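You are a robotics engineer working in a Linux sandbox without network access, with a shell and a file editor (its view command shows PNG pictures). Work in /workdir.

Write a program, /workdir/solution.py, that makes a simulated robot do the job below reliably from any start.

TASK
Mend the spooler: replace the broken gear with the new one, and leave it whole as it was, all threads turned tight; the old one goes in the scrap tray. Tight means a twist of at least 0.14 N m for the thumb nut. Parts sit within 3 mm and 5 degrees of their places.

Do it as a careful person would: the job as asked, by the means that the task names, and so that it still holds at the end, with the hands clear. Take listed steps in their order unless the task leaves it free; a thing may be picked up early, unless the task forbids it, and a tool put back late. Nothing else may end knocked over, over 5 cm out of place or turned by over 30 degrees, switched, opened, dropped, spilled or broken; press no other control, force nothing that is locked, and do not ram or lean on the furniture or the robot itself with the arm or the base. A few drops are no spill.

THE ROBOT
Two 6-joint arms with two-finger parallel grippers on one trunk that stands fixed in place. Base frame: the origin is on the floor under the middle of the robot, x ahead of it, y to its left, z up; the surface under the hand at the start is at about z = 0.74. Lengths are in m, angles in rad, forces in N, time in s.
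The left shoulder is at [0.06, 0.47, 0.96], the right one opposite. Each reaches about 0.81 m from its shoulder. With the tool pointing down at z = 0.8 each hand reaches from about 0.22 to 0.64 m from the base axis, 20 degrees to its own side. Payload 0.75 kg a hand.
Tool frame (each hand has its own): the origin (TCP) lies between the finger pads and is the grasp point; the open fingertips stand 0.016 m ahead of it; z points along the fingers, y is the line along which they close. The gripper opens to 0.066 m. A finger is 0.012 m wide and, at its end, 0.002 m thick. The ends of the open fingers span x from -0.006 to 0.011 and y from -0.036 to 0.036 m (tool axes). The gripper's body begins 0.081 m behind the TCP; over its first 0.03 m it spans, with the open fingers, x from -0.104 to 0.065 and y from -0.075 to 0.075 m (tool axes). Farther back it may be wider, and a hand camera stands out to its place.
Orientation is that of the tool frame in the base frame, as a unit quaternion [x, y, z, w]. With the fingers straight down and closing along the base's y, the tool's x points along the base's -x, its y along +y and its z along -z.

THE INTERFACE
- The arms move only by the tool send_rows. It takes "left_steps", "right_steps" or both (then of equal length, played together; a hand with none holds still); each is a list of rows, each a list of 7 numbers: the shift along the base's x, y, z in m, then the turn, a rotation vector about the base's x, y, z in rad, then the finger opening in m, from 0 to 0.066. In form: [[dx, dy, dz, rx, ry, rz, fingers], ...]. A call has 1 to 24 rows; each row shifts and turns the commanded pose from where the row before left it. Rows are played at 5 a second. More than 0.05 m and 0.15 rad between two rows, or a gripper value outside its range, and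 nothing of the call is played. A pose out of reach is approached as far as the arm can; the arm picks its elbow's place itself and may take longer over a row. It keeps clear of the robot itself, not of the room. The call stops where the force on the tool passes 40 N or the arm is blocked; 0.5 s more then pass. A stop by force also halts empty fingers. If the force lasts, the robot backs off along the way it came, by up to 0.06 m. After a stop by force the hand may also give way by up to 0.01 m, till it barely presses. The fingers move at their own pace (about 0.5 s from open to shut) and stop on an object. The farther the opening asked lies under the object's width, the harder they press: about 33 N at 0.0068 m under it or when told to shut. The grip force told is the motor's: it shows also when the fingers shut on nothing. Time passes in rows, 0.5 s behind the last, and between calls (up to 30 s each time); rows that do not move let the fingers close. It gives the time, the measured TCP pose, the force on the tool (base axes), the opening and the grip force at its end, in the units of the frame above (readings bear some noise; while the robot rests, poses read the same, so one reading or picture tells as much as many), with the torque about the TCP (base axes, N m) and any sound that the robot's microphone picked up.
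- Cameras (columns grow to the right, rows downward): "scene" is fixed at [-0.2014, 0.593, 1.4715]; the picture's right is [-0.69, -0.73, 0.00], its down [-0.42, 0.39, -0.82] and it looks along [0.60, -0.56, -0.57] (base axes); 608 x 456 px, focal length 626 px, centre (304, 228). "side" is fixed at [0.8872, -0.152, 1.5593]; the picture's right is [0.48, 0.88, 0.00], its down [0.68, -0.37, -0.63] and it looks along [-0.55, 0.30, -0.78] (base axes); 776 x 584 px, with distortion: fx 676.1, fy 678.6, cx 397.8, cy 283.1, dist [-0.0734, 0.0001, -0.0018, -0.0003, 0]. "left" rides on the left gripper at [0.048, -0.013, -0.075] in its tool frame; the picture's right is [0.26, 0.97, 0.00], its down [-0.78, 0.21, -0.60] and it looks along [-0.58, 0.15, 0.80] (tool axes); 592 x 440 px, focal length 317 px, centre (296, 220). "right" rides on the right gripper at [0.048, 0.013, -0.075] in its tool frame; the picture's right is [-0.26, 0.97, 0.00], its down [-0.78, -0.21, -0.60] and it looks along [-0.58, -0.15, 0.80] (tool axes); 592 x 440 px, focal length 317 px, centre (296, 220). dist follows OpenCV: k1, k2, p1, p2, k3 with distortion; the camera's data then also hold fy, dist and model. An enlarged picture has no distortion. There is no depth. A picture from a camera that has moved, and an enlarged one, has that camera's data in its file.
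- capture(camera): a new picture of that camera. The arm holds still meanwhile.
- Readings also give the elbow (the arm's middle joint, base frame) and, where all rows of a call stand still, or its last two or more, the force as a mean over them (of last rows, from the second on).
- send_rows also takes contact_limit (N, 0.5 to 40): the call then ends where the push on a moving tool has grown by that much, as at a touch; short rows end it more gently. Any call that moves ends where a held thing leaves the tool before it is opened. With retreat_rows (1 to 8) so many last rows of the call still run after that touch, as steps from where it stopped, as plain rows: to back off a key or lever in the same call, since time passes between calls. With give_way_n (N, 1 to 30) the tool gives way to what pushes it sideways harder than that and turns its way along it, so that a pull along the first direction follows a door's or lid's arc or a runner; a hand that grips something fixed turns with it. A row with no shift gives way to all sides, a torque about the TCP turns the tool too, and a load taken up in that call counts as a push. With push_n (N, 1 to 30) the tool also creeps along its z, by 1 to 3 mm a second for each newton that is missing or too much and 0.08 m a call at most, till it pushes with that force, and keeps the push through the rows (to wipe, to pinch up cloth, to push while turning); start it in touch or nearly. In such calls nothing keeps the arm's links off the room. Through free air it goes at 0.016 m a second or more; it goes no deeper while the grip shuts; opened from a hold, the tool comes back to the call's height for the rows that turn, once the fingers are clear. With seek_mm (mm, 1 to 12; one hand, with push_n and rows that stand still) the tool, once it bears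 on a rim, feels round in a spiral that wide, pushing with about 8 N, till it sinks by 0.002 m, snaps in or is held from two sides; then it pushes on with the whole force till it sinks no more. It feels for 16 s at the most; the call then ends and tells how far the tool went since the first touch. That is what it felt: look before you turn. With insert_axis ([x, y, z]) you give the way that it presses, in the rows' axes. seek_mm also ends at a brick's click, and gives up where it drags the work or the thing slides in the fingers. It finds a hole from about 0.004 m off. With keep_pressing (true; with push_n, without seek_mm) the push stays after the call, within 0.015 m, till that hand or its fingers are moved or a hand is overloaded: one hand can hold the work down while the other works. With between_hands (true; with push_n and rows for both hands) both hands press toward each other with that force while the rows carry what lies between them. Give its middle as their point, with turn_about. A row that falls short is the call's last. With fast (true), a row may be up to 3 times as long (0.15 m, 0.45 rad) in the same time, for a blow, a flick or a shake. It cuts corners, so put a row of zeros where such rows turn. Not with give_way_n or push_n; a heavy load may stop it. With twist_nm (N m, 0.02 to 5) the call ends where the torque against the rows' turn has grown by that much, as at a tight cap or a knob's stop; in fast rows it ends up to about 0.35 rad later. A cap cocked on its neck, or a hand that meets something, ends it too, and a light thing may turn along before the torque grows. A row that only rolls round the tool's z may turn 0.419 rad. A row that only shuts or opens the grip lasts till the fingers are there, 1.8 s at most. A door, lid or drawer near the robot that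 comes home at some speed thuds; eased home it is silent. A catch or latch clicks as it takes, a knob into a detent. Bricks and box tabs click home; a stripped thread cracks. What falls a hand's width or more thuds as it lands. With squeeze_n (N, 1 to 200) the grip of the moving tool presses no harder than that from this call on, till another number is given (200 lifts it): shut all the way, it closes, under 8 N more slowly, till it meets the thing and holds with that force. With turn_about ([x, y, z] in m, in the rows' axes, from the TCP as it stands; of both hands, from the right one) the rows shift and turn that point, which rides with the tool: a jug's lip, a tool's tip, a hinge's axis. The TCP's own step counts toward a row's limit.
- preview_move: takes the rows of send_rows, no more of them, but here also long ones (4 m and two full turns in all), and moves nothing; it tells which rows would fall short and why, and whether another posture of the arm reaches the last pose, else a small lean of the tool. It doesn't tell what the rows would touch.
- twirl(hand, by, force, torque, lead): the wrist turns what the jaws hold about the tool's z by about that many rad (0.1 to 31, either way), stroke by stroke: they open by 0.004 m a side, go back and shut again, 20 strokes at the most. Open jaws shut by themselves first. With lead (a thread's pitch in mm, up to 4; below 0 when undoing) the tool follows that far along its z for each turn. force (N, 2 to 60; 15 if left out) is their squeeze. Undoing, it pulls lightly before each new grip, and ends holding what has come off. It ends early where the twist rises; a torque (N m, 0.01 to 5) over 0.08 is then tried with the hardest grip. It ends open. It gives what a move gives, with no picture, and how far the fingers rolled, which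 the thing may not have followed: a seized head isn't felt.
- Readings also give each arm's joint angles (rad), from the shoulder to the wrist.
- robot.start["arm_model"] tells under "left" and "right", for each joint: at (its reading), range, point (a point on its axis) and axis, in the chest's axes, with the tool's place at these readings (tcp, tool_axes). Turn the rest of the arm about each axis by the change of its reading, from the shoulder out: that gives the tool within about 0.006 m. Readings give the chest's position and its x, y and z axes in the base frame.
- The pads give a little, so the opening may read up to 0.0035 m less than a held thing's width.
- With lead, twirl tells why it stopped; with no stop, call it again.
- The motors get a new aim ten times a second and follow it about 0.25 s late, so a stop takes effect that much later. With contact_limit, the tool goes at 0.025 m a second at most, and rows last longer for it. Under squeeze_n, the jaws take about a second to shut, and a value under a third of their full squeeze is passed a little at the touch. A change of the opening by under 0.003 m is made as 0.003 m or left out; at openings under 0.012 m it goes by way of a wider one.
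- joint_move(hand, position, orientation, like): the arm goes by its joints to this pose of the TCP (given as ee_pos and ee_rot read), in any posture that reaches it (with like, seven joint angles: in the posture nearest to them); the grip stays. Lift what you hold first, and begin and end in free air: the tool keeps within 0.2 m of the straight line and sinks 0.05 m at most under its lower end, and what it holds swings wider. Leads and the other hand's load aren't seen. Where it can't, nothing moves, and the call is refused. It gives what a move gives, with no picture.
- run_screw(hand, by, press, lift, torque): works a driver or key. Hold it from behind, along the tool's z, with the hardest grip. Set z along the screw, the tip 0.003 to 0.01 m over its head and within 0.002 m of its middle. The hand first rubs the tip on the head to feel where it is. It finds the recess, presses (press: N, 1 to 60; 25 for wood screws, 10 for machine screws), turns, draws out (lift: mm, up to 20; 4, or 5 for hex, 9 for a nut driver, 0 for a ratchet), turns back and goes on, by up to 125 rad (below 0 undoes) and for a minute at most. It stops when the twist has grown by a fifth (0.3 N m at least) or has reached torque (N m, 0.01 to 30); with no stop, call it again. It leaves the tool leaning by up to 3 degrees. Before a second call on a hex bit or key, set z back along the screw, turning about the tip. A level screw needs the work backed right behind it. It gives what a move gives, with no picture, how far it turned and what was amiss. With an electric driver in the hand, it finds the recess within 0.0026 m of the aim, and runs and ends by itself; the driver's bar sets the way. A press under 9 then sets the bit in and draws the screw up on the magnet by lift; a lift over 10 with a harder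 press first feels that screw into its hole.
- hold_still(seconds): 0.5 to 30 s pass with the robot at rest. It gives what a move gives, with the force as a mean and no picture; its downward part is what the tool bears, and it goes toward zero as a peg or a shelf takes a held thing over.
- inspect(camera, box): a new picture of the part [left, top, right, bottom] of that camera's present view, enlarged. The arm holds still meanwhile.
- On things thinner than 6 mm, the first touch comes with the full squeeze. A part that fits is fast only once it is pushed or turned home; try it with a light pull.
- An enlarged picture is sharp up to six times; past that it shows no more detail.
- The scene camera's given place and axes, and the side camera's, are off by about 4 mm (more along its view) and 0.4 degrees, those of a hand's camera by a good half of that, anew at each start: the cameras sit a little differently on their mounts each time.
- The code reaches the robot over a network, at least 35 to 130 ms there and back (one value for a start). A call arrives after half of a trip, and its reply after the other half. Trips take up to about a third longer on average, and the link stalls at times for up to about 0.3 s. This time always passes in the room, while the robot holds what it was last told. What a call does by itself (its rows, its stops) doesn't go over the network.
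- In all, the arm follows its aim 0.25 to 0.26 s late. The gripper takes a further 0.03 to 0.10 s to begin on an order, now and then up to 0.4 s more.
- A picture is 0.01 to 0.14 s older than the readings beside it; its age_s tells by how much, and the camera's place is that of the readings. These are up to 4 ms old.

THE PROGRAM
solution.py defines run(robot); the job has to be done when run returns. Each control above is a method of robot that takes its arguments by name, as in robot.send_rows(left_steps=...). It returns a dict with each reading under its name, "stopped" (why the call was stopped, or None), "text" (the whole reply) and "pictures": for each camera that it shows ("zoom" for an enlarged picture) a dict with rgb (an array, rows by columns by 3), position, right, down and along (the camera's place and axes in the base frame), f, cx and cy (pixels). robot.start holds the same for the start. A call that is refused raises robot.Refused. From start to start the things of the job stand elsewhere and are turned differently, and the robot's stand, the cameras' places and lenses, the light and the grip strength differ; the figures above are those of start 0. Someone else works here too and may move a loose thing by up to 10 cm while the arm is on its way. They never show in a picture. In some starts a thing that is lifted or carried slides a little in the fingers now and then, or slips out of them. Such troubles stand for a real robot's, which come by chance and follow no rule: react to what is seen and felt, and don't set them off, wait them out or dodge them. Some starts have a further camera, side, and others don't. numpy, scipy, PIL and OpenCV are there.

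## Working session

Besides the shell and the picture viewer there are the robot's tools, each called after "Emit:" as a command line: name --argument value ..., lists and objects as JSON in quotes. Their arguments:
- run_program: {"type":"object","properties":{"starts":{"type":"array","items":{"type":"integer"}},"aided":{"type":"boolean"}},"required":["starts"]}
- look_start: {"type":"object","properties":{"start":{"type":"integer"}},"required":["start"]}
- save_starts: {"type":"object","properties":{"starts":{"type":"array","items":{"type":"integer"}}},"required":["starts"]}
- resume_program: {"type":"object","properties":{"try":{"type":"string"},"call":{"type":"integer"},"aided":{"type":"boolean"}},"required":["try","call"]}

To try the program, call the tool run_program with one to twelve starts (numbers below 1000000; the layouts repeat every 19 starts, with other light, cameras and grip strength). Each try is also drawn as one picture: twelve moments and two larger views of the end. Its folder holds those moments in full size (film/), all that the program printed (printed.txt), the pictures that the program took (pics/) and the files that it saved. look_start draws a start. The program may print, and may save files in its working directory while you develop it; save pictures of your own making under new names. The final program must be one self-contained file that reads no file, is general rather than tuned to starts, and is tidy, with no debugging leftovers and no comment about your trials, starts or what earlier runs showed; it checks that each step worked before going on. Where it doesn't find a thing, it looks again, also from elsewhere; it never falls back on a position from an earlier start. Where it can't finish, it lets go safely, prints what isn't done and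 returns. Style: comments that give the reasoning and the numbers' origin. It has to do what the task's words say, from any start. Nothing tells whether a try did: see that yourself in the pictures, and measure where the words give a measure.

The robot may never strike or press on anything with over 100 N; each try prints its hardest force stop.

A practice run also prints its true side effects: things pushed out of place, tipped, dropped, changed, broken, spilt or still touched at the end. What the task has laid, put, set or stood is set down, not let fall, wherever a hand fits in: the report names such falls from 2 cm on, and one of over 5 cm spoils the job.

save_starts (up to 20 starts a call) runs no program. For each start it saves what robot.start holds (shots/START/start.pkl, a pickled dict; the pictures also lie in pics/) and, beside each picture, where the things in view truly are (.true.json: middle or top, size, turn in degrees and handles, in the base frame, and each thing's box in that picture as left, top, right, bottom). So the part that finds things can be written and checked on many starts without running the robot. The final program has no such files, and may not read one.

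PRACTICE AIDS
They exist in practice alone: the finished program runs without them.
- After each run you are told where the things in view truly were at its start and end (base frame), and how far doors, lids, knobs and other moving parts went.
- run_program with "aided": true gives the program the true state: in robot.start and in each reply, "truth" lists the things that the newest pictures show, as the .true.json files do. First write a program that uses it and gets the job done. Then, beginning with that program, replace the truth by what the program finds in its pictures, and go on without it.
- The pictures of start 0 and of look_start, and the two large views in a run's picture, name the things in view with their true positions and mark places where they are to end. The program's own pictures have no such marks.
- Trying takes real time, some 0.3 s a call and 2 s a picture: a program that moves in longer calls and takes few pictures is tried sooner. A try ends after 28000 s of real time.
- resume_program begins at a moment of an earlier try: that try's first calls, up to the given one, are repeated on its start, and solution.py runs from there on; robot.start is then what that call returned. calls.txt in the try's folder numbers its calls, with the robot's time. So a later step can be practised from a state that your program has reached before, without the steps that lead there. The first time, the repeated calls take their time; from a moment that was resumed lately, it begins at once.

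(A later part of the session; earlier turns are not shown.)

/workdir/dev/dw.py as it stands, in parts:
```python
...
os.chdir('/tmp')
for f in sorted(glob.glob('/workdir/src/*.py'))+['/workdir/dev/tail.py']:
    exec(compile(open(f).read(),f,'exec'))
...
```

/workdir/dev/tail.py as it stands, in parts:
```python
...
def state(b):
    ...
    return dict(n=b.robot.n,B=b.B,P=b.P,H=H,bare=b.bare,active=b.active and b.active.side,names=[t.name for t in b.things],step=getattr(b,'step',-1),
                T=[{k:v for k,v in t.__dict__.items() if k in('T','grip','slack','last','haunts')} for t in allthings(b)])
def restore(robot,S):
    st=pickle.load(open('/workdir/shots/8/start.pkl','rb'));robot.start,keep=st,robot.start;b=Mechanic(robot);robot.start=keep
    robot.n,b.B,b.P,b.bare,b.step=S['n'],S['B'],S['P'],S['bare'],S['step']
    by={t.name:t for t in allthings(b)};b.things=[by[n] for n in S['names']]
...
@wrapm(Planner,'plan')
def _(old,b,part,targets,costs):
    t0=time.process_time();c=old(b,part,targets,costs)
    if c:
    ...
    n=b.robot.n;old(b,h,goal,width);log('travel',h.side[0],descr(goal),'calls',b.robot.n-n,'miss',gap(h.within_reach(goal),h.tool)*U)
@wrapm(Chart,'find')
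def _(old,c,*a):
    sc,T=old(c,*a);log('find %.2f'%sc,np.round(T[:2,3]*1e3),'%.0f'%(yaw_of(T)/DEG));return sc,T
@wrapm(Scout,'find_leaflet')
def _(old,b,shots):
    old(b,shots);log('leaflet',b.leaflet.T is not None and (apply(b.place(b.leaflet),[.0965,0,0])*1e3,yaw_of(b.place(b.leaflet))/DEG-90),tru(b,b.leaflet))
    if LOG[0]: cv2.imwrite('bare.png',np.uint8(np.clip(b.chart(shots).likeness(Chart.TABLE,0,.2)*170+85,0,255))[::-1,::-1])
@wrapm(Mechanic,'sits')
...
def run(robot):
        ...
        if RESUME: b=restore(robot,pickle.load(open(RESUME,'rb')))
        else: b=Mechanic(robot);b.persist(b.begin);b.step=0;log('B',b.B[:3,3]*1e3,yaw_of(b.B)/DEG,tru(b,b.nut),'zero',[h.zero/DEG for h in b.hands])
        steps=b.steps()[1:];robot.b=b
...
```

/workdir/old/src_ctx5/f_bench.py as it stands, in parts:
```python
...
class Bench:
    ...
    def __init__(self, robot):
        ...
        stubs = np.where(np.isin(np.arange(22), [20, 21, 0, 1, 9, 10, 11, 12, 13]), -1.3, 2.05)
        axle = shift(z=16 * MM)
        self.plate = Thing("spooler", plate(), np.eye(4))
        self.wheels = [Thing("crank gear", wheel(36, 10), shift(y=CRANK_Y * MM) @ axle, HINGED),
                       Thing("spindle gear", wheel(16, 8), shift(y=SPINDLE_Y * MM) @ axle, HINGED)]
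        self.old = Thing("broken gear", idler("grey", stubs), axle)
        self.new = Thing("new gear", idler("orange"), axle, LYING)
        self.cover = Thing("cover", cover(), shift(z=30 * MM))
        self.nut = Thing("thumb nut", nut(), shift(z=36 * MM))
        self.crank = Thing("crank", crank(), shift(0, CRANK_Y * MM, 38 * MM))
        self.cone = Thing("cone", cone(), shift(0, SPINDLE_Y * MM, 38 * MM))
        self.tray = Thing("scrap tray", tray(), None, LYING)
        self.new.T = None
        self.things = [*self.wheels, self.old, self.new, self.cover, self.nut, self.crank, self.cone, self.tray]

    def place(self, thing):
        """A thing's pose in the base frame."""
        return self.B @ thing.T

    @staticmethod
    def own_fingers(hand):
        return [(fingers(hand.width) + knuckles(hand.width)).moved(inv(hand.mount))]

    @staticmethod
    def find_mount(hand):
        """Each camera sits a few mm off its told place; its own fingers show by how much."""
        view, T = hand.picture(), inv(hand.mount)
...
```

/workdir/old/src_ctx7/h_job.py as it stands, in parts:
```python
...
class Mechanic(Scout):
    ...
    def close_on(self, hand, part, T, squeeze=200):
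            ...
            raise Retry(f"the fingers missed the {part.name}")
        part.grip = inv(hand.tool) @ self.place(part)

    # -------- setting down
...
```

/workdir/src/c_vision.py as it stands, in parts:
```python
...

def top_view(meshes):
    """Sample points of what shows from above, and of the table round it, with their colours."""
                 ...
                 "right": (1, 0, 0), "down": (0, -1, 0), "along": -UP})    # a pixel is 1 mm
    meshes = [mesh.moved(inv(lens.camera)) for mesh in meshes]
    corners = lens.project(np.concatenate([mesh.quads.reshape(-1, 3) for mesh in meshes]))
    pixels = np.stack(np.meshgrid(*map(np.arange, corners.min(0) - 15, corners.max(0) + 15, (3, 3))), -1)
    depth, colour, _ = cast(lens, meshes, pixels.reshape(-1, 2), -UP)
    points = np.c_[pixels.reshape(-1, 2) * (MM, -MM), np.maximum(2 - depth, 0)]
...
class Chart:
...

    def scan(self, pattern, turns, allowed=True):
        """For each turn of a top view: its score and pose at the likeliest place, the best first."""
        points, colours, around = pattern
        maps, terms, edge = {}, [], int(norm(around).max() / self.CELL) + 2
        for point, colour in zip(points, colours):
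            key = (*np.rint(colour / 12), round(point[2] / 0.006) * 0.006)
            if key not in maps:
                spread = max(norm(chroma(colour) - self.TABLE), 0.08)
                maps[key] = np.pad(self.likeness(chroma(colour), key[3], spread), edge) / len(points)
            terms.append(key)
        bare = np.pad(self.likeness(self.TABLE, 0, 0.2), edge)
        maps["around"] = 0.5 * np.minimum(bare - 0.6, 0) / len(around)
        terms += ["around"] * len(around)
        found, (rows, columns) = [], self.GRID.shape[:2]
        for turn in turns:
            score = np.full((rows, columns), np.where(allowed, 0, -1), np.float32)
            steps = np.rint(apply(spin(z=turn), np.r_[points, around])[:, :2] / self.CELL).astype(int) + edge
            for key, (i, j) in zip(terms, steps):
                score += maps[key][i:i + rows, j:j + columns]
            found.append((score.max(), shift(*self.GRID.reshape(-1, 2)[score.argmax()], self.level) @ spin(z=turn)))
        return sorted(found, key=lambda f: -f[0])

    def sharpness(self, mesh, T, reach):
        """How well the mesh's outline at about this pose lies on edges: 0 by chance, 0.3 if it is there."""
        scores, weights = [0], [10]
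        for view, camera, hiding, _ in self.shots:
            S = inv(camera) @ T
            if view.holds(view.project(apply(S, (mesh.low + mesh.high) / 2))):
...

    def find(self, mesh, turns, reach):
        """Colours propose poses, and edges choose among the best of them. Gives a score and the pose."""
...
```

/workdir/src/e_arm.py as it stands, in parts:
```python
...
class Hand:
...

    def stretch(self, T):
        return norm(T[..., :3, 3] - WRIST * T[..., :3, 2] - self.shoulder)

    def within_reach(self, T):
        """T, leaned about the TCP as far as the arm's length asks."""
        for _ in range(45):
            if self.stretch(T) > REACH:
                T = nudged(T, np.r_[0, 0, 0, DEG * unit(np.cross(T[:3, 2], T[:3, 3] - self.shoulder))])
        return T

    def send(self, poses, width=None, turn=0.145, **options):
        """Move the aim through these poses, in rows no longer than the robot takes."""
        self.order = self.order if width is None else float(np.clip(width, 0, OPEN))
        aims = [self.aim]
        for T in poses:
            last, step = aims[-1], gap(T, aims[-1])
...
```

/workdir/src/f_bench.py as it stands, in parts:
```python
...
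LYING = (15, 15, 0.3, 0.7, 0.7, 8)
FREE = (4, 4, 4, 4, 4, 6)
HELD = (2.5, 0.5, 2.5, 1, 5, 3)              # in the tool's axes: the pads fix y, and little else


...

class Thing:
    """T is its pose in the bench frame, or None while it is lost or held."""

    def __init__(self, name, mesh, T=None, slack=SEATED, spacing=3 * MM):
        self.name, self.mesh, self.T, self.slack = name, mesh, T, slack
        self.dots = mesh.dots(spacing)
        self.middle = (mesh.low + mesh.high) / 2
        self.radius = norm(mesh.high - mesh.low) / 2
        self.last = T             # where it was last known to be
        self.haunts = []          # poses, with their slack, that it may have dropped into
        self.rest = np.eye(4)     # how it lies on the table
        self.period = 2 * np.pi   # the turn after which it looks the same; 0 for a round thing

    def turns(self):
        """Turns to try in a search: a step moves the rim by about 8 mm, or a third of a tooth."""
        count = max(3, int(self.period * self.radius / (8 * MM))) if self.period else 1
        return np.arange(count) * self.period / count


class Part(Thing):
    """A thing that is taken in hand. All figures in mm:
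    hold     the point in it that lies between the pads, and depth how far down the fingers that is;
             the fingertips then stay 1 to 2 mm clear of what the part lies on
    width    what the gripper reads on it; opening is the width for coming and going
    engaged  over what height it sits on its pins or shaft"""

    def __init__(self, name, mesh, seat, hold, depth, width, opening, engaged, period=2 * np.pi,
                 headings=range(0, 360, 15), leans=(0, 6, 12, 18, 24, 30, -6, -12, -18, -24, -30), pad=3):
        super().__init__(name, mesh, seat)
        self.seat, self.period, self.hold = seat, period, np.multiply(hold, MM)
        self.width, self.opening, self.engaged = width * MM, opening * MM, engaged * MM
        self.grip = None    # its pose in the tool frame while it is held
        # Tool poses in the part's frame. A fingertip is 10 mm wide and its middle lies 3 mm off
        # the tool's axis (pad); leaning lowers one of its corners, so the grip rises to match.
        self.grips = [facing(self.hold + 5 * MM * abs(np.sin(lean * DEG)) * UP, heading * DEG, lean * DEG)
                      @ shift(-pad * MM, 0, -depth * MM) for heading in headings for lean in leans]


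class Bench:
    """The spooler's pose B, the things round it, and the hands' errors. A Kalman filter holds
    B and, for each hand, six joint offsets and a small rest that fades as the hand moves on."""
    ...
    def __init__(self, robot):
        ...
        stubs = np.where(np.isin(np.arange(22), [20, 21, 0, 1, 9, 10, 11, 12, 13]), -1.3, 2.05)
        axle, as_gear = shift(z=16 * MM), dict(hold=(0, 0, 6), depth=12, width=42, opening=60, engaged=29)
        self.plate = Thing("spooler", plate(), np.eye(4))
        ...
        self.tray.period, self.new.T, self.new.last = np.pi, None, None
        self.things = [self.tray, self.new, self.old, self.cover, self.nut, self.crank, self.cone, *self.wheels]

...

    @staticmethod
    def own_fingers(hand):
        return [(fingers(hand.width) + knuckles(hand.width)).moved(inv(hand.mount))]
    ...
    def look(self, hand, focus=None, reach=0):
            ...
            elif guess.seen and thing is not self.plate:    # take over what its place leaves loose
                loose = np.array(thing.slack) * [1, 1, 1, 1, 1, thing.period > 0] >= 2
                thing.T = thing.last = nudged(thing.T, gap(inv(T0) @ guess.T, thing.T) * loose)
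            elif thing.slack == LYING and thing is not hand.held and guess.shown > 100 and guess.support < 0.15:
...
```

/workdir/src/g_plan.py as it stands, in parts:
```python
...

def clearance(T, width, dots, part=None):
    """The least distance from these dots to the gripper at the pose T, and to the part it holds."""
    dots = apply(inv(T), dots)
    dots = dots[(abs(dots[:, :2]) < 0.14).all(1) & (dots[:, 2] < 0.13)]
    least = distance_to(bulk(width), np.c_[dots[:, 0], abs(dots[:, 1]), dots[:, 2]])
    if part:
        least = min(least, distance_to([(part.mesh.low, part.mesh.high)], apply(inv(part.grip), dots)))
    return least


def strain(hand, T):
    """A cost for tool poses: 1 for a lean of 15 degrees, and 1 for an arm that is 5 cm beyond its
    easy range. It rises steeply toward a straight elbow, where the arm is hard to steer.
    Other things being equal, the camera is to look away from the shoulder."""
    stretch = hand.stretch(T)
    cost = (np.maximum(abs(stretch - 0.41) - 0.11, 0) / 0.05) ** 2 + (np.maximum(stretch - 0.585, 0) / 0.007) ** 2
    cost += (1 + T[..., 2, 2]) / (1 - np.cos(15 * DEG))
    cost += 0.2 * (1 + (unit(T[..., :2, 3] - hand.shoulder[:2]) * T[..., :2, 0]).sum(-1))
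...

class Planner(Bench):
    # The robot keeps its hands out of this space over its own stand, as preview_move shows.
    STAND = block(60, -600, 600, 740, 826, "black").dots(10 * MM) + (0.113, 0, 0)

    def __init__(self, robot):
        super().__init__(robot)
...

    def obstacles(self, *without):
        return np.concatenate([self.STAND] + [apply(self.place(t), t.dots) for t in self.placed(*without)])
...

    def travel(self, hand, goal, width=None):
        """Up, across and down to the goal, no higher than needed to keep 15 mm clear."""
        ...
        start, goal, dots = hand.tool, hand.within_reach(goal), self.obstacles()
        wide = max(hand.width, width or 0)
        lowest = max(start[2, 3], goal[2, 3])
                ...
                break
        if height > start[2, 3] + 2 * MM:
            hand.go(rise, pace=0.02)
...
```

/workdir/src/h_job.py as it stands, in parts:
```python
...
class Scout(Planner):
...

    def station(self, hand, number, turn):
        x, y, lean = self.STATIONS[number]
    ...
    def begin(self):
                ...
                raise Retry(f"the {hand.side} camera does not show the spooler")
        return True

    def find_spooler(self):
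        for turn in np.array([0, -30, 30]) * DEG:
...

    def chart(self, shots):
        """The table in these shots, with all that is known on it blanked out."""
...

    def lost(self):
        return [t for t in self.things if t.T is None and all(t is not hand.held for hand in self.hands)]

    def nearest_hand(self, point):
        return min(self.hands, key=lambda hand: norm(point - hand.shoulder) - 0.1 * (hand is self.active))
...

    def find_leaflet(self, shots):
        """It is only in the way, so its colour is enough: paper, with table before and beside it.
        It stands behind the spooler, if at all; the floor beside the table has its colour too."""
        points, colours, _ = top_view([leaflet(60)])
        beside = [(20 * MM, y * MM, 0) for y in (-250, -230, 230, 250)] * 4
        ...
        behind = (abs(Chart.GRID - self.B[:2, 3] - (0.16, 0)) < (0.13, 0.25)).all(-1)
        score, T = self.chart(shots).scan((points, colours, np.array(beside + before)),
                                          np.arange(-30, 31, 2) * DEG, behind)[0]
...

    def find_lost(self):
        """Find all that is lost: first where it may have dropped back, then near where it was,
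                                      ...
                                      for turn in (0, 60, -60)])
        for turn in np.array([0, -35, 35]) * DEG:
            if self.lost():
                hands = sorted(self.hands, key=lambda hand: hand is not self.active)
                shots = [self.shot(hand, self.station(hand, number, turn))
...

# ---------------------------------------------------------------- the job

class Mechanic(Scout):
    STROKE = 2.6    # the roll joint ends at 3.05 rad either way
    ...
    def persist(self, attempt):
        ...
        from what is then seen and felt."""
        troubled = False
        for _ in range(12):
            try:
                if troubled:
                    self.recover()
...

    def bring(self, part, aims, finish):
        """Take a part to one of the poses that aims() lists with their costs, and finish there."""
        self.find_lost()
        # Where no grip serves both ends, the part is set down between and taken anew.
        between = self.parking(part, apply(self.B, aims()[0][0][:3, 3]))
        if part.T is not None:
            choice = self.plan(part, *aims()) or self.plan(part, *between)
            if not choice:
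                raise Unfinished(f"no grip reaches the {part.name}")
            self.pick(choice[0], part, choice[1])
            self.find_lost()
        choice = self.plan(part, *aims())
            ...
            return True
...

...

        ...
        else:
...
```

View /tmp/v.png

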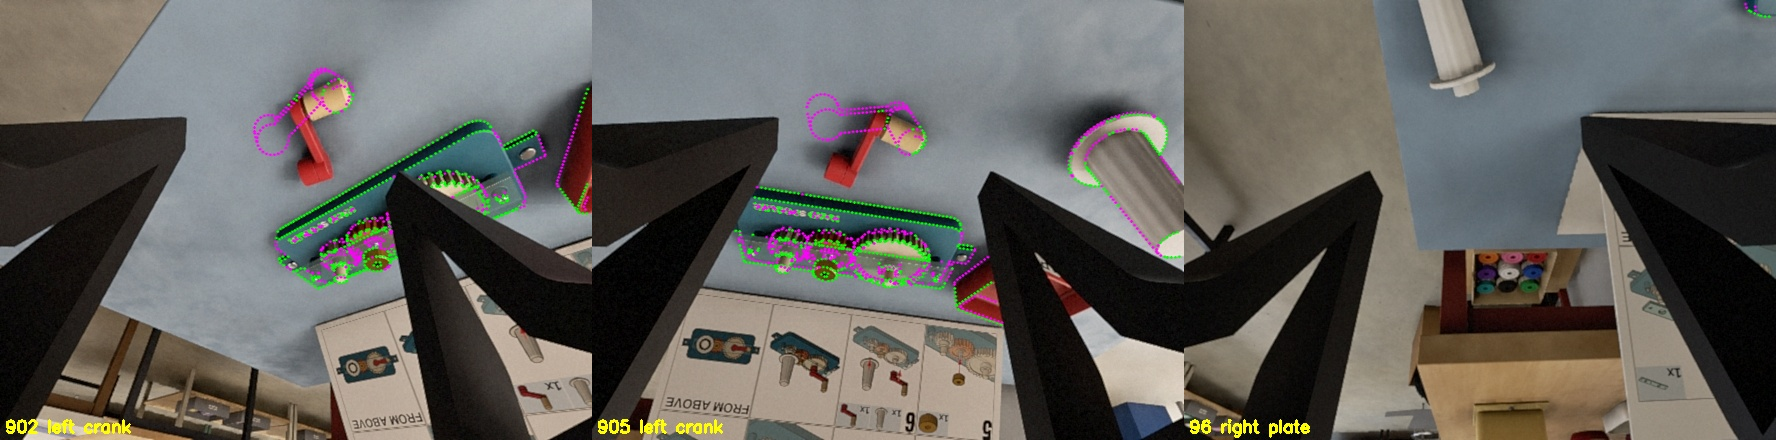

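```bash
cd /workdir && cat > dev/ed.py <<'E'
def sub(f,a,b,n=1):
    s=open(f).read();assert s.count(a)>=1,(f,a);assert n==0 or s.count(a)==n,(f,a,s.count(a));open(f,'w').write(s.replace(a,b))
def between(f,a,b,new):
    s=open(f).read();assert s.count(a)==1,(f,a,s.count(a));i=s.index(a);j=s.index(b,i) if b else len(s);open(f,'w').write(s[:i]+new+s[j:])
G0,M,C,D,A,F,G,H=['/workdir/src/%s.py'%n for n in 'a_geom b_mesh c_vision d_parts e_arm f_bench g_plan h_job'.split()];T='/workdir/dev/tail.py'
E
cat > /tmp/e.py <<'E'
from ed import *
# ---- arm
between(A,'    def stretch(self, T):','    def send(','''    def stretch(self, T):
        """From shoulder to wrist. The upper arm cannot sink below 0.153 rad above level, so the
        way to a lower wrist leads round the elbow and is longer."""
        arm = T[..., :3, 3] - WRIST * T[..., :3, 2] - self.shoulder
        return norm(arm) + 0.31 * np.maximum(0.153 - arm[..., 2] / REACH, 0) ** 2

    def within_reach(self, T, point=(0, 0, 0)):
        """T, leaned about a point that rides with the tool, as far as the arm's length asks."""
        for _ in range(90):
            if self.stretch(T) > REACH:
                lean = 0.5 * DEG * unit(np.cross(T[:3, 2], T[:3, 3] - self.shoulder))
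                T = nudged(T @ shift(*point), np.r_[0, 0, 0, lean]) @ inv(shift(*point))
        return T

''')
# ---- chart
between(C,'    def scan(self, pattern','    def sharpness','''    def scan(self, pattern, turns, allowed=True):
        """For each turn of a top view: its score and pose at the likeliest allowed place, the best
        first. The points round it should be bare table or, if it is raised, at least unlike it."""
        points, colours, around = pattern
        maps, terms, edge = {}, [], int(norm(around).max() / self.CELL) + 2
        for point, colour in zip(points, colours):
            key = (*np.rint(colour / 12), round(point[2] / 0.006) * 0.006)
            if key not in maps:
                spread = max(norm(chroma(colour) - self.TABLE), 0.08)
                maps[key] = np.pad(self.likeness(chroma(colour), key[3], spread), edge) / len(points)
            terms.append(key)
        if around[0, 2] > 0:
            misfit = np.maximum(maps[max(terms, key=terms.count)] * len(points), 0)
        else:
            misfit = np.maximum(0.6 - np.pad(self.likeness(self.TABLE, 0, 0.2), edge), 0)
        maps["around"] = -0.5 * misfit / len(around)
        terms += ["around"] * len(around)
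        found, (rows, columns) = [], self.GRID.shape[:2]
        for turn in turns:
            score = np.full((rows, columns), np.where(allowed, 0, -9), np.float32)
            steps = np.rint(apply(spin(z=turn), np.r_[points, around])[:, :2] / self.CELL).astype(int) + edge
            for key, (i, j) in zip(terms, steps):
                score += maps[key][i:i + rows, j:j + columns]
            found.append((score.max(), shift(*self.GRID.reshape(-1, 2)[score.argmax()], self.level) @ spin(z=turn)))
        return sorted(found, key=lambda f: -f[0])

''')
between(C,'    def find(self, mesh',None,'''    def find(self, mesh, turns, reach, height=0.0, allowed=True):
        """Colours propose poses at this height, and edges choose among the best of them.
        Gives a score and the pose."""
        pattern = top_view(mesh)
        pattern = pattern[0] + height * UP, pattern[1], pattern[2] + height * UP
        proposals = [(score, raised(T, height)) for score, T in self.scan(pattern, turns, allowed)[:12]]
        return max(((score + self.sharpness(mesh, T, reach), T) for score, T in proposals), key=lambda f: f[0])
''')
sub(C,'def top_view(meshes):','def top_view(mesh):')
sub(C,'''    meshes = [mesh.moved(inv(lens.camera)) for mesh in meshes]
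    corners = lens.project(np.concatenate([mesh.quads.reshape(-1, 3) for mesh in meshes]))
''','''    mesh = mesh.moved(inv(lens.camera))
    corners = lens.project(mesh.quads.reshape(-1, 3))
''')
sub(C,'cast(lens, meshes, pixels','cast(lens, [mesh], pixels')
sub(H,'top_view([leaflet(60)])','top_view(leaflet(60))')
# ---- things
sub(F,'''FREE = (4, 4, 4, 4, 4, 6)
''','''FREE = (4, 4, 4, 4, 4, 6)
FALLEN = (8, 8, 7, 14, 14, 14)
''')
between(F,'class Thing:','class Bench:','''class Thing:
    """T is its pose in the bench frame, or None while it is lost or held. period is the turn
    after which it looks the same, 0 for a round thing. tips are the rotations (degrees) in which
    it can lie on the table, by its hull and its centre of mass; the first is the right way up."""

    def __init__(self, name, mesh, T=None, slack=SEATED, period=2 * np.pi, tips=[(0, 0)], spacing=3 * MM):
        self.name, self.mesh, self.T, self.slack, self.period = name, mesh, T, slack, period
        self.last = T    # where it was last known to be
        self.dots = mesh.dots(spacing)
        self.middle = (mesh.low + mesh.high) / 2
        self.radius = norm(mesh.high - mesh.low) / 2
        tipped = [spin(x=x * DEG) @ spin(y=y * DEG) for x, y in tips]
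        self.rests = [raised(T, -apply(T, mesh.quads)[..., 2].min()) for T in tipped]

    def turning_shows(self, T):
        """Whether a turn about the vertical changes its looks."""
        return self.period > 0 or abs(T[2, 2]) < 0.94

    def turns(self, rest):
        """Turns to try in a search: a step moves the rim by about 8 mm, or a third of a tooth."""
        period = self.period or 2 * np.pi
        count = max(3, int(period * self.radius / (8 * MM))) if self.turning_shows(rest) else 1
        return np.arange(count) * period / count


def grips(hold, depth, headings=range(0, 360, 15), leans=range(-30, 31, 6), pad=3):
    """Tool poses in a part's frame. hold (mm) is the point in it that lies between the pads, and
    depth how far down the fingers that is. A fingertip is 10 mm wide and its middle lies 3 mm off
    the tool's axis (pad); leaning lowers one of its corners, so the grip rises to match."""
    return [facing((hold + 5 * np.sin(abs(lean) * DEG) * (abs(lean) <= 30) * UP) * MM, heading * DEG, lean * DEG)
            @ shift(-pad * MM, 0, -depth * MM) for heading in headings for lean in leans]


class Part(Thing):
    """A thing that is taken in hand, and belongs at the pose seat. In mm: width is what the
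    gripper reads on it, opening the width for coming and going, and engaged the height over
    which it sits on its pins or shaft."""

    def __init__(self, name, mesh, seat, grips, width, opening, engaged, **shape):
        super().__init__(name, mesh, seat, **shape)
        self.seat, self.grips = seat, np.array(grips)
        self.width, self.opening, self.engaged = width * MM, opening * MM, engaged * MM
        self.grip = self.hold = None    # while it is held: its pose in the tool frame, and its point between the pads


''')
between(F,'        axle, as_gear =','        self.things = [','''        axle = shift(z=16 * MM)
        self.plate = Thing("spooler", plate(), np.eye(4))
        self.wheels = [Thing("crank gear", wheel(36, 10), shift(y=CRANK_Y * MM) @ axle, HINGED),
                       Thing("spindle gear", wheel(16, 8), shift(y=SPINDLE_Y * MM) @ axle, HINGED)]
        # The first grips of each part keep the fingertips 1 to 2 mm clear of what it lies on.
        # The steep ones after them serve to set it upright when it has fallen over.
        self.old = Part("broken gear", idler("grey", stubs), axle, grips((0, 0, 6), 12), 42, 60, 29)
        self.new = Part("new gear", idler("orange"), axle, self.old.grips, 42, 60, 29, period=PITCH)
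        self.cover = Part("cover", cover(), shift(z=30 * MM), grips((0, 14, 3), 14.2, (90, 270)), 33, 50, 20)
        # The nut is turned by rolling the tool, so it is held upright and on the tool's axis.
        self.nut = Part("thumb nut", nut(), shift(z=36 * MM),
                        grips((0, 0, 8.4), 10.6, leans=[0], pad=0)
                        + grips((0, 0, 7.2), 13.5, (90, 270), (47, -39, 141, -133)),
                        20, 36, 9, period=0, tips=[(0, 0), (90, 0), (180, 0), (44, 0)])
        self.crank = Part("crank", crank(), shift(0, CRANK_Y * MM, 38 * MM),
                          grips((0, 0, 12), 10, (80, 90, 100, 260, 270, 280))
                          + grips((0, 48, 41), 11, (0, 180), (42, 48, -42, -48, -54, 132, 138, -132, -138)),
                          21, 44, 12, tips=[(-18.5, 0), (-2.2, 90), (-2.2, -90), (148, 0)])
        self.cone = Part("cone", cone(), shift(0, SPINDLE_Y * MM, 38 * MM),
                         grips((0, 0, 80), 8) + grips((0, 0, 76), 9, (90, 270), (62, 70, 78, -62, -70, -78)),
                         28.5, 50, 12, period=0, tips=[(0, 0), (37, 0), (102, 0)])
        self.tray = Thing("scrap tray", tray(), None, LYING, np.pi, spacing=4 * MM)
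        self.leaflet = Thing("leaflet", leaflet(), None, LYING, spacing=10 * MM)
        self.new.T = self.new.last = None
''')
sub(F,'''                loose = np.array(thing.slack) * [1, 1, 1, 1, 1, thing.period > 0] >= 2
''','''                loose = np.array(thing.slack) * [1, 1, 1, 1, 1, thing.turning_shows(thing.T)] >= 2
''')
# ---- planner
between(G,'def clearance(','class Planner','''def clearance(T, width, dots, part=None):
    """The least distance from these dots to the gripper at the pose T, and to the part it holds."""
    dots = apply(inv(T), dots)
    dots = dots[(abs(dots[:, :2]) < 0.14).all(1) & (dots[:, 2] < 0.13)]
    least = distance_to(bulk(width), np.c_[dots[:, 0], abs(dots[:, 1]), dots[:, 2]])
    if part:
        least = min(least, distance_to([(part.mesh.low, part.mesh.high)], apply(inv(part.grip), dots)))
    return least


def undersides(T, width):
    """The lowest height of each of the gripper's boxes."""
    up = np.stack([T[..., 2, 0], -abs(T[..., 2, 1]), T[..., 2, 2]], -1)
    return T[..., 2, 3:] + (up[..., None, None, :] * bulk(width)).min(-2).sum(-1)


''')
between(G,'    @staticmethod\n    def crowding','    def travel(','''    def strain(self, hand, T, part, steepest):
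        """A cost for tool poses: 1 for a lean of 15 degrees, and 1 for an arm that is 5 cm beyond
        its easy range. It rises steeply toward a straight elbow, where the arm is hard to steer.
        Other things being equal, the camera is to look away from the shoulder. The limits are
        wider once the part is held, since a grip never comes out just as planned."""
        stretch, level, leeway = hand.stretch(T), -T[..., 2, 2], hand.held is part
        cost = (np.maximum(abs(stretch - 0.41) - 0.11, 0) / 0.05) ** 2 + (np.maximum(stretch - 0.585, 0) / 0.007) ** 2
        cost += (1 - level) / (1 - np.cos(15 * DEG))
        cost += 0.2 * (1 + (unit(T[..., :2, 3] - hand.shoulder[:2]) * T[..., :2, 0]).sum(-1))
        over_table = undersides(T, part.opening) - self.B[2, 3] - np.repeat([-2, 5], 4) * MM
        # The nut has no leaning grip to bring it in reach, but its thread bears a few degrees.
        fine = ((stretch < REACH + (4 + 6 * leeway + 14 * (part is self.nut)) * MM)
                & (level > np.cos((steepest + 6 * leeway) * DEG)) & (over_table.min(-1) > -4 * MM * leeway))
        return np.where(fine, cost, np.inf)

    @staticmethod
    def crowding(hand, T, width, dots):
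        """A cost for coming within 12 mm of something that stands higher than the fingertips,
        and for a wrist at its limits."""
        least = clearance(T, width, dots[dots[:, 2] > apply(T, (3 * MM, 0, 16.5 * MM))[2] - 0.5 * MM])
        if least < 1.5 * MM:
            return np.inf
        q = hand.posture(T)
        if abs(q[5]) > 2.85 or abs(q[3]) > 1.1 or not 0.25 < q[4] < 2.1:
            return np.inf
        return (max(12 * MM - least, 0) / (5 * MM)) ** 2

    def plan(self, part, targets, costs, steepest=32):
        """The easiest hand, grip and target (bench frame) for taking the part there, or None.
        Options are tried in the order of their cheap costs, till none can beat the best."""
        dots, holder = self.obstacles(part), [hand for hand in self.hands if hand.held is part]
        grips = [inv(part.grip)] if holder else part.grips
        options, taking = [], {}
        for hand in holder or self.hands:
            for k, grip in enumerate(grips):
                rough = 0 if holder else (self.strain(hand, self.place(part) @ grip, part, self.STEEPEST)
                                          + 0.3 * (hand is not self.active))
                if rough < np.inf:
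                    rough = rough + costs + self.strain(hand, self.B @ targets @ grip, part, steepest)
                    options += [(rough[j], hand, k, j) for j in np.argsort(rough)[:300 if holder else 40]]
        best, choice = np.inf, None
        for rough, hand, k, j in sorted(options, key=lambda option: option[0]):
            if rough > best - 0.2 or rough == np.inf:
                break
            if (hand, k) not in taking:
                taking[hand, k] = 0 if holder else self.crowding(hand, self.place(part) @ grips[k], part.opening, dots)
            cost = rough + taking[hand, k]
            if cost < best:
                cost += self.crowding(hand, self.B @ targets[j] @ grips[k], part.opening, dots)
            if cost < best:
                best, choice = cost, (hand, grips[k], targets[j])
        return choice

    def room(self, *without):
        """For each cell of the chart, its distance from the nearest thing."""
        free = np.ones(Chart.GRID.shape[:2], np.uint8)
        for thing in self.placed(self.leaflet, *without):
            cells = np.rint((apply(self.place(thing), thing.dots)[:, :2] - Chart.GRID[0, 0]) / Chart.CELL)
            free[tuple(np.clip(cells.astype(int), 0, np.subtract(free.shape, 1)).T)] = 0
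        return cv2.distanceTransform(free, cv2.DIST_L2, 5) * Chart.CELL

    def parking(self, part, rest, onward):
        """Poses on bare table for a part, and their costs. It is bound for the point onward."""
        rooms = cv2.distanceTransform(np.uint8(self.bare), cv2.DIST_L2, 5) * Chart.CELL, self.room(part)
        spots = np.dstack([Chart.GRID, np.full(self.bare.shape, self.B[2, 3])])[::4, ::4]
        # One and the same hand has to reach the spot and, later, the point onward.
        reach = np.min([sum((np.maximum(norm(p - hand.shoulder + 0.22 * UP) - 0.5, 0) / 0.05) ** 2
                            for p in (spots, onward)) for hand in self.hands], 0)
        base = reach + 2 * norm(spots - onward) + np.maximum(0.28 - spots[..., 0], 0) / 0.02
        # The gripper widens upward at about 45 degrees, and what topples needs its own length.
        berth = 30 * MM + 0.9 * part.mesh.high[2]
        targets, costs = [], []
        for turn in np.arange(-135, 181, 45) * DEG:
            lying, kernel = spin(z=turn) @ rest, np.zeros((61, 61), np.uint8)
            outline = apply(pose(self.B[:3, :3]) @ lying, part.dots)[:, :2]
            kernel[tuple(np.rint(outline / Chart.CELL).astype(int).T + 30)] = 1
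            edge, near = (cv2.erode(room, kernel)[::4, ::4] for room in rooms)
            good = (edge > 15 * MM) & (near > 20 * MM)
            crowded = 6 * np.maximum(1 - near / berth, 0) ** 2 + 4 * np.maximum(1 - edge / (berth + 0.02), 0) ** 2
            targets += [shift(x, y) @ lying for x, y, _ in apply(inv(self.B), spots[good])]
            costs += list((base + crowded)[good] + 0.3 * abs(turn))
        best = np.argsort(costs)[:2000]
        return np.reshape(targets, (-1, 4, 4))[best], np.array(costs)[best]

    def relay(self, part, onward):
        """A plan for setting the part down on its way, as nearly the right way up as a grip allows."""
        for rest in part.rests:
            choice = self.plan(part, *self.parking(part, rest, onward), self.STEEPEST)
            if choice:
                return choice

''')
sub(G,'''    STAND = block(60, -600, 600, 740, 826, "black").dots(10 * MM) + (0.113, 0, 0)
''','''    STAND = block(60, -600, 600, 740, 826, "black").dots(10 * MM) + (0.113, 0, 0)
    STEEPEST = 52    # degrees of lean at which the gripper's body comes down to the fingertips' level
''')
sub(G,'''    def obstacles(self''','''    def lost(self):
        return [t for t in self.things if t.T is None and all(t is not hand.held for hand in self.hands)]

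    def obstacles(self''')
between(G,'        wide = max(hand.width','        if height > start[2, 3]','''        floor = self.B[2, 3] + max([0] + [thing.mesh.high[2] for thing in self.lost()])    # those may be anywhere
        wide, part = max(hand.width, width or 0), hand.held

        def clear(T):
            under = min(undersides(T, wide).min(), apply(T @ part.grip, part.dots)[:, 2].min() if part else 9)
            return min(under - floor, clearance(T, wide, dots, part)) > 15 * MM

        lowest = max(start[2, 3], goal[2, 3])
        for height in np.arange(lowest, max(lowest + 0.01, self.B[2, 3] + 0.34), 0.015):
            rise, over = (hand.within_reach(raised(T, height - T[2, 3])) for T in (start, goal))
            first, last = hand.angles(rise), hand.posture(over)
            count = int(max(abs(last - first).max() / 0.12, norm(gap(over, rise)[:3]) / 0.03)) + 1
            path = np.linspace(first, last, count + 1)
            poses = [hand.chain.forward(q + hand.zero)[0] for q in path]
            if all(T[2, 3] > height - 0.03 and clear(T) for T in poses):
                break
''')
# ---- finding
between(H,'    def chart(self, shots):','    def find_leaflet','''    def masked(self, shots):
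        """The shots with all that is known on the table added to what hides."""
        return [(view, camera, hiding + [t.mesh.moved(inv(camera) @ self.place(t)) for t in self.placed()])
                for view, camera, hiding in shots]

    def shots_of(self, point, distance, turns):
        hand = min(self.hands, key=lambda hand: norm(point - hand.shoulder) - 0.1 * (hand is self.active))
        return [self.shot(hand, self.viewpoint(hand, point, distance, turn * DEG)) for turn in turns]

    def proposals(self, thing, shots):
        """Ways in which a lost thing may lie, each with its slack: on the table or, if it has been
        handled, also on one of the other things or back on its seat."""
        chart, level = Chart(self.masked(shots), self.B[2, 3]), pose(self.B[:3, :3].T)
        tiers = [(chart, 0, True, LYING)]
        found = []
        if thing.last is not None and isinstance(thing, Part):
            chart, near = Chart(shots, self.B[2, 3]), self.room() < 15 * MM
            tiers += [(chart, height * MM, near, FALLEN) for height in (5, 18, 32)]
            found += [(raised(T, height), FALLEN) for T in (thing.seat, shift(z=thing.seat[2, 3] - thing.last[2, 3]) @ thing.last)
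                      for height in (0, thing.engaged / 2, thing.engaged)]
        for chart, height, allowed, slack in tiers:
            for rest in thing.rests:
                score, T = chart.find(thing.mesh.moved(rest), thing.turns(rest), 6, height, allowed)
                T = inv(self.B) @ T
                if score > 0.2:
                    found.append((shift(*T[:2, 3], height) @ spin(z=yaw_of(T)) @ rest, slack))
        return found

    def judge(self, thing, T, slack, shots):
        """Fit a pose to one shot after the other, and then once more for the score: the number of
        outline points on edges, less the quarter that finds one by chance. Each shot's camera may
        be off by about 1.5 mm."""
        shake = np.diag(np.repeat([1.5 * MM, 0.7 * DEG], 3) ** 2)
        S, spread, fits = self.B @ T, np.linalg.inv(doubt_from(slack, np.eye(3))), []
        for view, camera, hiding in shots * 2:
            R = np.kron(np.eye(2), camera[:3, :3])
            fits.append(Guess(thing.mesh, inv(camera) @ S, R.T @ np.linalg.inv(spread + shake) @ R))
            fit([view], fits[-1:], hiding, camera[2, :3], (10, 5, 3, 2))
            if fits[-1].seen:
                S, spread = camera @ fits[-1].T, R @ fits[-1].covariance @ R.T
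        count, shown = np.sum([(g.count, g.shown) for g in fits[len(shots):]], 0)
        step = gap(inv(self.B) @ S, T) * (np.array(slack) >= 2)
        return (count - shown / 4) * (1.15 if slack == LYING else 1), count / max(shown, 1), nudged(T, step), slack

    def pick_out(self, thing, shots):
        """Seek a lost thing in these shots, and make sure of it and of its pose from nearby."""
        def ranked(shots, more=()):
            masked = self.masked(shots)
            judged = [self.judge(thing, T, slack, masked) for T, slack in (*self.proposals(thing, shots), *more)]
            return sorted((j for j in judged if j[0] > 0), key=lambda j: -j[0])

        visited = []
        for _, _, T, slack in ranked(shots):
            point = apply(self.B @ T, thing.middle)
            if len(visited) < 2 and all(norm(point - other) > 0.04 for other in visited):
                visited.append(point)
                for score, support, T, slack in ranked(self.shots_of(point, 0.09 + thing.radius, (0, 60)), [(T, slack)])[:1]:
                    if score > 15 and support > 0.3:
                        thing.T = thing.last = T
                        thing.slack = LYING if slack == LYING else FREE
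                        return

''')
sub(H,'''self.chart(shots).scan(''','''Chart(self.masked(shots), self.B[2, 3]).scan(''')
between(H,'    def find_lost(self):','        for turn in np.array([0, -35, 35])','''    def find_lost(self, things=None):
        """Find what is lost: first near where it was, then all over the table."""
        def missing():
            return [thing for thing in self.lost() if thing in (things or self.things)]

        for thing in missing():
            if thing.last is not None:
                point = apply(self.B @ thing.last, thing.middle) * (1, 1, 0) + self.B[2, 3] * UP
                self.pick_out(thing, self.shots_of(point, 0.25, (0, 60, -60)))
''')
between(H,'            if self.lost():\n                hands = sorted','\n\n# ---------------------------------------------------------------- the job','''            if missing():
                hands = sorted(self.hands, key=lambda hand: hand is not self.active)
                shots = [self.shot(hand, self.station(hand, number, turn))
                         for hand in hands for number in range(len(self.STATIONS))]
                if self.bare is None:
                    self.find_leaflet(shots)
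                    self.bare = Chart(self.masked(shots), self.B[2, 3]).bare()
                for thing in missing():
                    self.pick_out(thing, shots)
        if missing():
            raise Unfinished("not found: the " + ", the ".join(thing.name for thing in missing()))
''')
sub(H,"chart, level = Chart(self.masked(shots), self.B[2, 3]), pose(self.B[:3, :3].T)\n        tiers = [(chart, 0, True, LYING)]\n        found = []","tiers, found = [(Chart(self.masked(shots), self.B[2, 3]), 0, True, LYING)], []")
# ---- job
between(H,'    def bring(self','    def recover(','''    def bring(self, part, aims, finish):
        """Take a part to one of the poses that aims() lists with their costs, and finish there.
        Where no grip serves both ends, the part is set down between and taken anew."""
        onward = apply(self.B, aims()[0][0][:3, 3])
        if part.T is not None:
            choice = self.plan(part, *aims()) or self.relay(part, onward)
            if not choice:
                raise Unfinished(f"no grip reaches the {part.name}")
            self.pick(choice[0], part, choice[1])
        choice = self.plan(part, *aims())
        if choice and finish(choice[0], part, choice[2]):
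            return True
        if part.T is None:
            choice = self.relay(part, onward)
            if not choice:
                raise Unfinished(f"no place to set down the {part.name}")
            self.lay(choice[0], part, choice[2])
        return False

    def take_stock(self):
        """With a part in hand, only the tray is worth a search."""
        carried = self.active and self.active.held
        if not carried or carried is self.old:
            self.find_lost([self.tray] if carried else None)
        if self.nut.T is not None and self.nut.slack == FREE and self.on_stud():
            self.nut.T, self.nut.slack = raised(self.nut.seat, self.nut.T[2, 3] - self.nut.seat[2, 3]), THREADED

''')
sub(H,'''                troubled = False
                if attempt():''','''                troubled = False
                if self.located:
                    self.take_stock()
                if attempt():''')
between(H,'    def pick(self','    def sight(','''    def pick(self, hand, part, grip):
        threaded = part is self.nut and self.on_stud()
        self.reach_for(hand, part, self.nut_grip(hand, self.STROKE) if threaded else grip)
        if threaded:
            self.unscrew(hand)
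        else:
            hand.held, part.T = part, None
        rise = 8 * MM + (part.engaged if part.slack != LYING else 10 * MM)
        hand.go(hand.within_reach(raised(hand.tool, rise)), pace=4 * MM)
        self.look(hand, part)

    def reach_for(self, hand, part, grip):
        def goal(height):
            return raised(hand.within_reach(self.place(part) @ grip), height)

        planned, part.hold = part.T, apply(grip, (2 * MM, 0, 11 * MM))
        self.travel(hand, goal(0) @ shift(z=-0.07), part.opening)
        self.sight(hand, part, 40)
        if norm(gap(part.T, planned)[:3]) > 8 * MM:
            raise Retry(f"the {part.name} is not where it was")
        hand.go(goal(18 * MM), pace=0.015)
        hand.settle(goal(18 * MM), across=1.5 * MM, height=3 * MM)
        self.sight(hand, part)
        self.close_on(hand, part, goal(0))

''')
sub(H,'''        part.grip, part.haunts = inv(hand.tool) @ self.place(part), [(part.T, part.slack)]
''','''        part.grip = inv(hand.tool) @ self.place(part)
''')
sub(H,'''        part.haunts.append((target, THREADED if part is self.nut else FREE))
''','')
sub(H,'''        def goal(height):
            return raised(self.B @ target @ inv(part.grip), height)

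''','''        goal = partial(self.carrying, hand, target)
''',2)
sub(H,'''    def let_go(self''','''    def carrying(self, hand, target, height):
        """The tool pose that holds the part this high over the target."""
        grip = hand.held.grip
        return raised(hand.within_reach(self.B @ target @ inv(grip), grip[:3, 3]), height)

    def let_go(self''')
sub(H,'''            raise Retry(f"something lies where''','''            self.bare &= norm(Chart.GRID - apply(self.B @ target, part.middle)[:2]) > 0.04
            raise Retry(f"something lies where''')
between(H,'    def park(self','    # -------- putting together','''    def park(self, part):
        if part.T is not None and part.slack == LYING:
            return True
        return self.bring(part, lambda: self.parking(part, part.rests[0], self.B[:3, 3]), self.lay)

    def scrap(self):
        old, tray = self.old, self.tray

        def in_tray():
            turns = np.arange(0, 360, 15) * DEG
            return np.array([tray.T @ shift(z=4 * MM) @ spin(z=turn) for turn in turns]), 0 * turns

        def lay_in(hand, _, target):
            planned = tray.T
            self.travel(hand, self.carrying(hand, target, 0) @ shift(z=-0.06))
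            self.sight(hand, tray, 40)
            if norm(gap(tray.T, planned)[:3]) > 10 * MM:
                raise Retry("the tray is not where it was")
            return self.lay(hand, old, tray.T @ inv(planned) @ target)

        def scrapped():
            return old.T is not None and tray.T is not None and \\
                (abs(apply(inv(tray.T) @ old.T, old.middle)) < (0.028, 0.038, 0.014)).all()

        if scrapped() or (self.bring(old, in_tray, lay_in) and scrapped()):
            self.things.remove(old)
        return old not in self.things

''')
sub(H,'partial(self.scrap, self.old)','self.scrap')
between(H,'    def mount(self','        if part.T is not None and part.slack == THREADED','''    def mount(self, part):
        # A round part may go on in any turn, though the cone is best left as it was.
        count = 22 if part is self.new else 1 if part.period else 24
        turns = np.arange(count) * 2 * np.pi / count
        targets = np.array([part.seat @ spin(z=turn) for turn in turns]), 3.0 * (part is self.cone) * (turns > 0)
''')
sub(H,'''    def nut_grip(self, hand, winding):
        T = self.place(self.nut)
        return inv(T) @ hand.wound(T @ self.nut.grips[0], winding)
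''','''    def on_stud(self):
        return norm(self.nut.T[:2, 3]) < 2.5 * MM and lean_of(self.nut.T) < 12 * DEG

    def nut_grip(self, hand, winding):
        T = self.place(self.nut)
        upright = hand.within_reach(T @ self.nut.grips[0], (0, 0, 10 * MM))
        return inv(T) @ hand.wound(upright, winding)
''')
sub(H,'''        return True

    def find_spooler''','''        self.located = True
        return True

    def find_spooler''')
sub(H,'''    def station(self''','''    located = False

    def station(self''')
# ---- dev
sub(T,"'last','haunts')","'last','hold')")
sub(T,"b.step=S['n'],S['B'],S['P'],S['bare'],S['step']","b.step=S['n'],S['B'],S['P'],S['bare'],S['step'];b.located=True")
sub(T,'''def _(old,b,part,targets,costs):
    t0=time.process_time();c=old(b,part,targets,costs)''','''def _(old,b,part,*a):
    t0=time.process_time();c=old(b,part,*a)''')
sub(T,'''@wrapm(Chart,'find')
def _(old,c,*a):
    sc,T=old(c,*a);log('find %.2f'%sc,np.round(T[:2,3]*1e3),'%.0f'%(yaw_of(T)/DEG));return sc,T
''','''def pd(b,t,T): return '%s tilt %.0f'%(np.round(apply(b.B@T,t.middle)*1e3).astype(int),lean_of(T)/DEG)
JUDGED=[]
def flush(b,t):
    if JUDGED: log('judged',short(t),len(JUDGED),' | '.join('%.0f %.2f %s %s'%(j[0],j[1],pd(b,t,j[2]),'L' if j[3]==LYING else 'F') for j in sorted(JUDGED,key=lambda j:-j[0])[:3]),'TRUE',tru(b,t))
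    JUDGED.clear()
@wrapm(Scout,'judge')
def _(old,b,*a):
    r=old(b,*a);JUDGED.append(r);return r
@wrapm(Scout,'proposals')
def _(old,b,t,shots):
    flush(b,t)
    if LOG[0]: pickle.dump((state(b),t.name,[(dict(rgb=v.rgb,f=v.f,cx=v.centre[0]+.5,cy=v.centre[1]+.5,position=v.camera[:3,3],right=v.camera[:3,0],down=v.camera[:3,1],along=v.camera[:3,2]),c,[m.__dict__ for m in h]) for v,c,h in shots],b.robot.truth.get(TRUE.get(t.name,t.name))),open('seek%04d_%s.pkl'%(b.robot.n,short(t)),'wb'))
    return old(b,t,shots)
@wrapm(Scout,'pick_out')
def _(old,b,t,shots):
    t0=time.process_time();old(b,t,shots);flush(b,t);log('!! found' if t.last is not None and b.step>0 else 'found',short(t),t.T is not None and (pd(b,t,t.T),t.slack==LYING),tru(b,t),'%.0fs'%(time.process_time()-t0))
def seek(path):
    S,name,sh,truth=pickle.load(open(path,'rb'));b=restore(Dev(Fake([])),S);shots=[]
    for v,c,h in sh:
        ms=[Mesh.__new__(Mesh) for m in h]
        for m,d in zip(ms,h): m.__dict__.update(d)
        shots.append((View(v),c,ms))
    return b,[t for t in allthings(b) if t.name==name][0],shots,truth
''')
sub(T,"b.chart(shots)","Chart(b.masked(shots),b.B[2,3])")
sub(T,"else: b=Mechanic(robot);b.persist(b.begin);b.step=0;","else: b=Mechanic(robot);b.step=0;b.persist(b.begin);")
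sub(H,"'''","'''",0) if "'''" in open(H).read() else None
E
dev/py /tmp/e.py && dev/mk.sh; grep -n "\.rest\b\|haunts\|nearest_hand\|self.inspect\|self.chart" src/*.py | grep -v "chain.rest\|self.rest\b"
```

```text
(no output)
```

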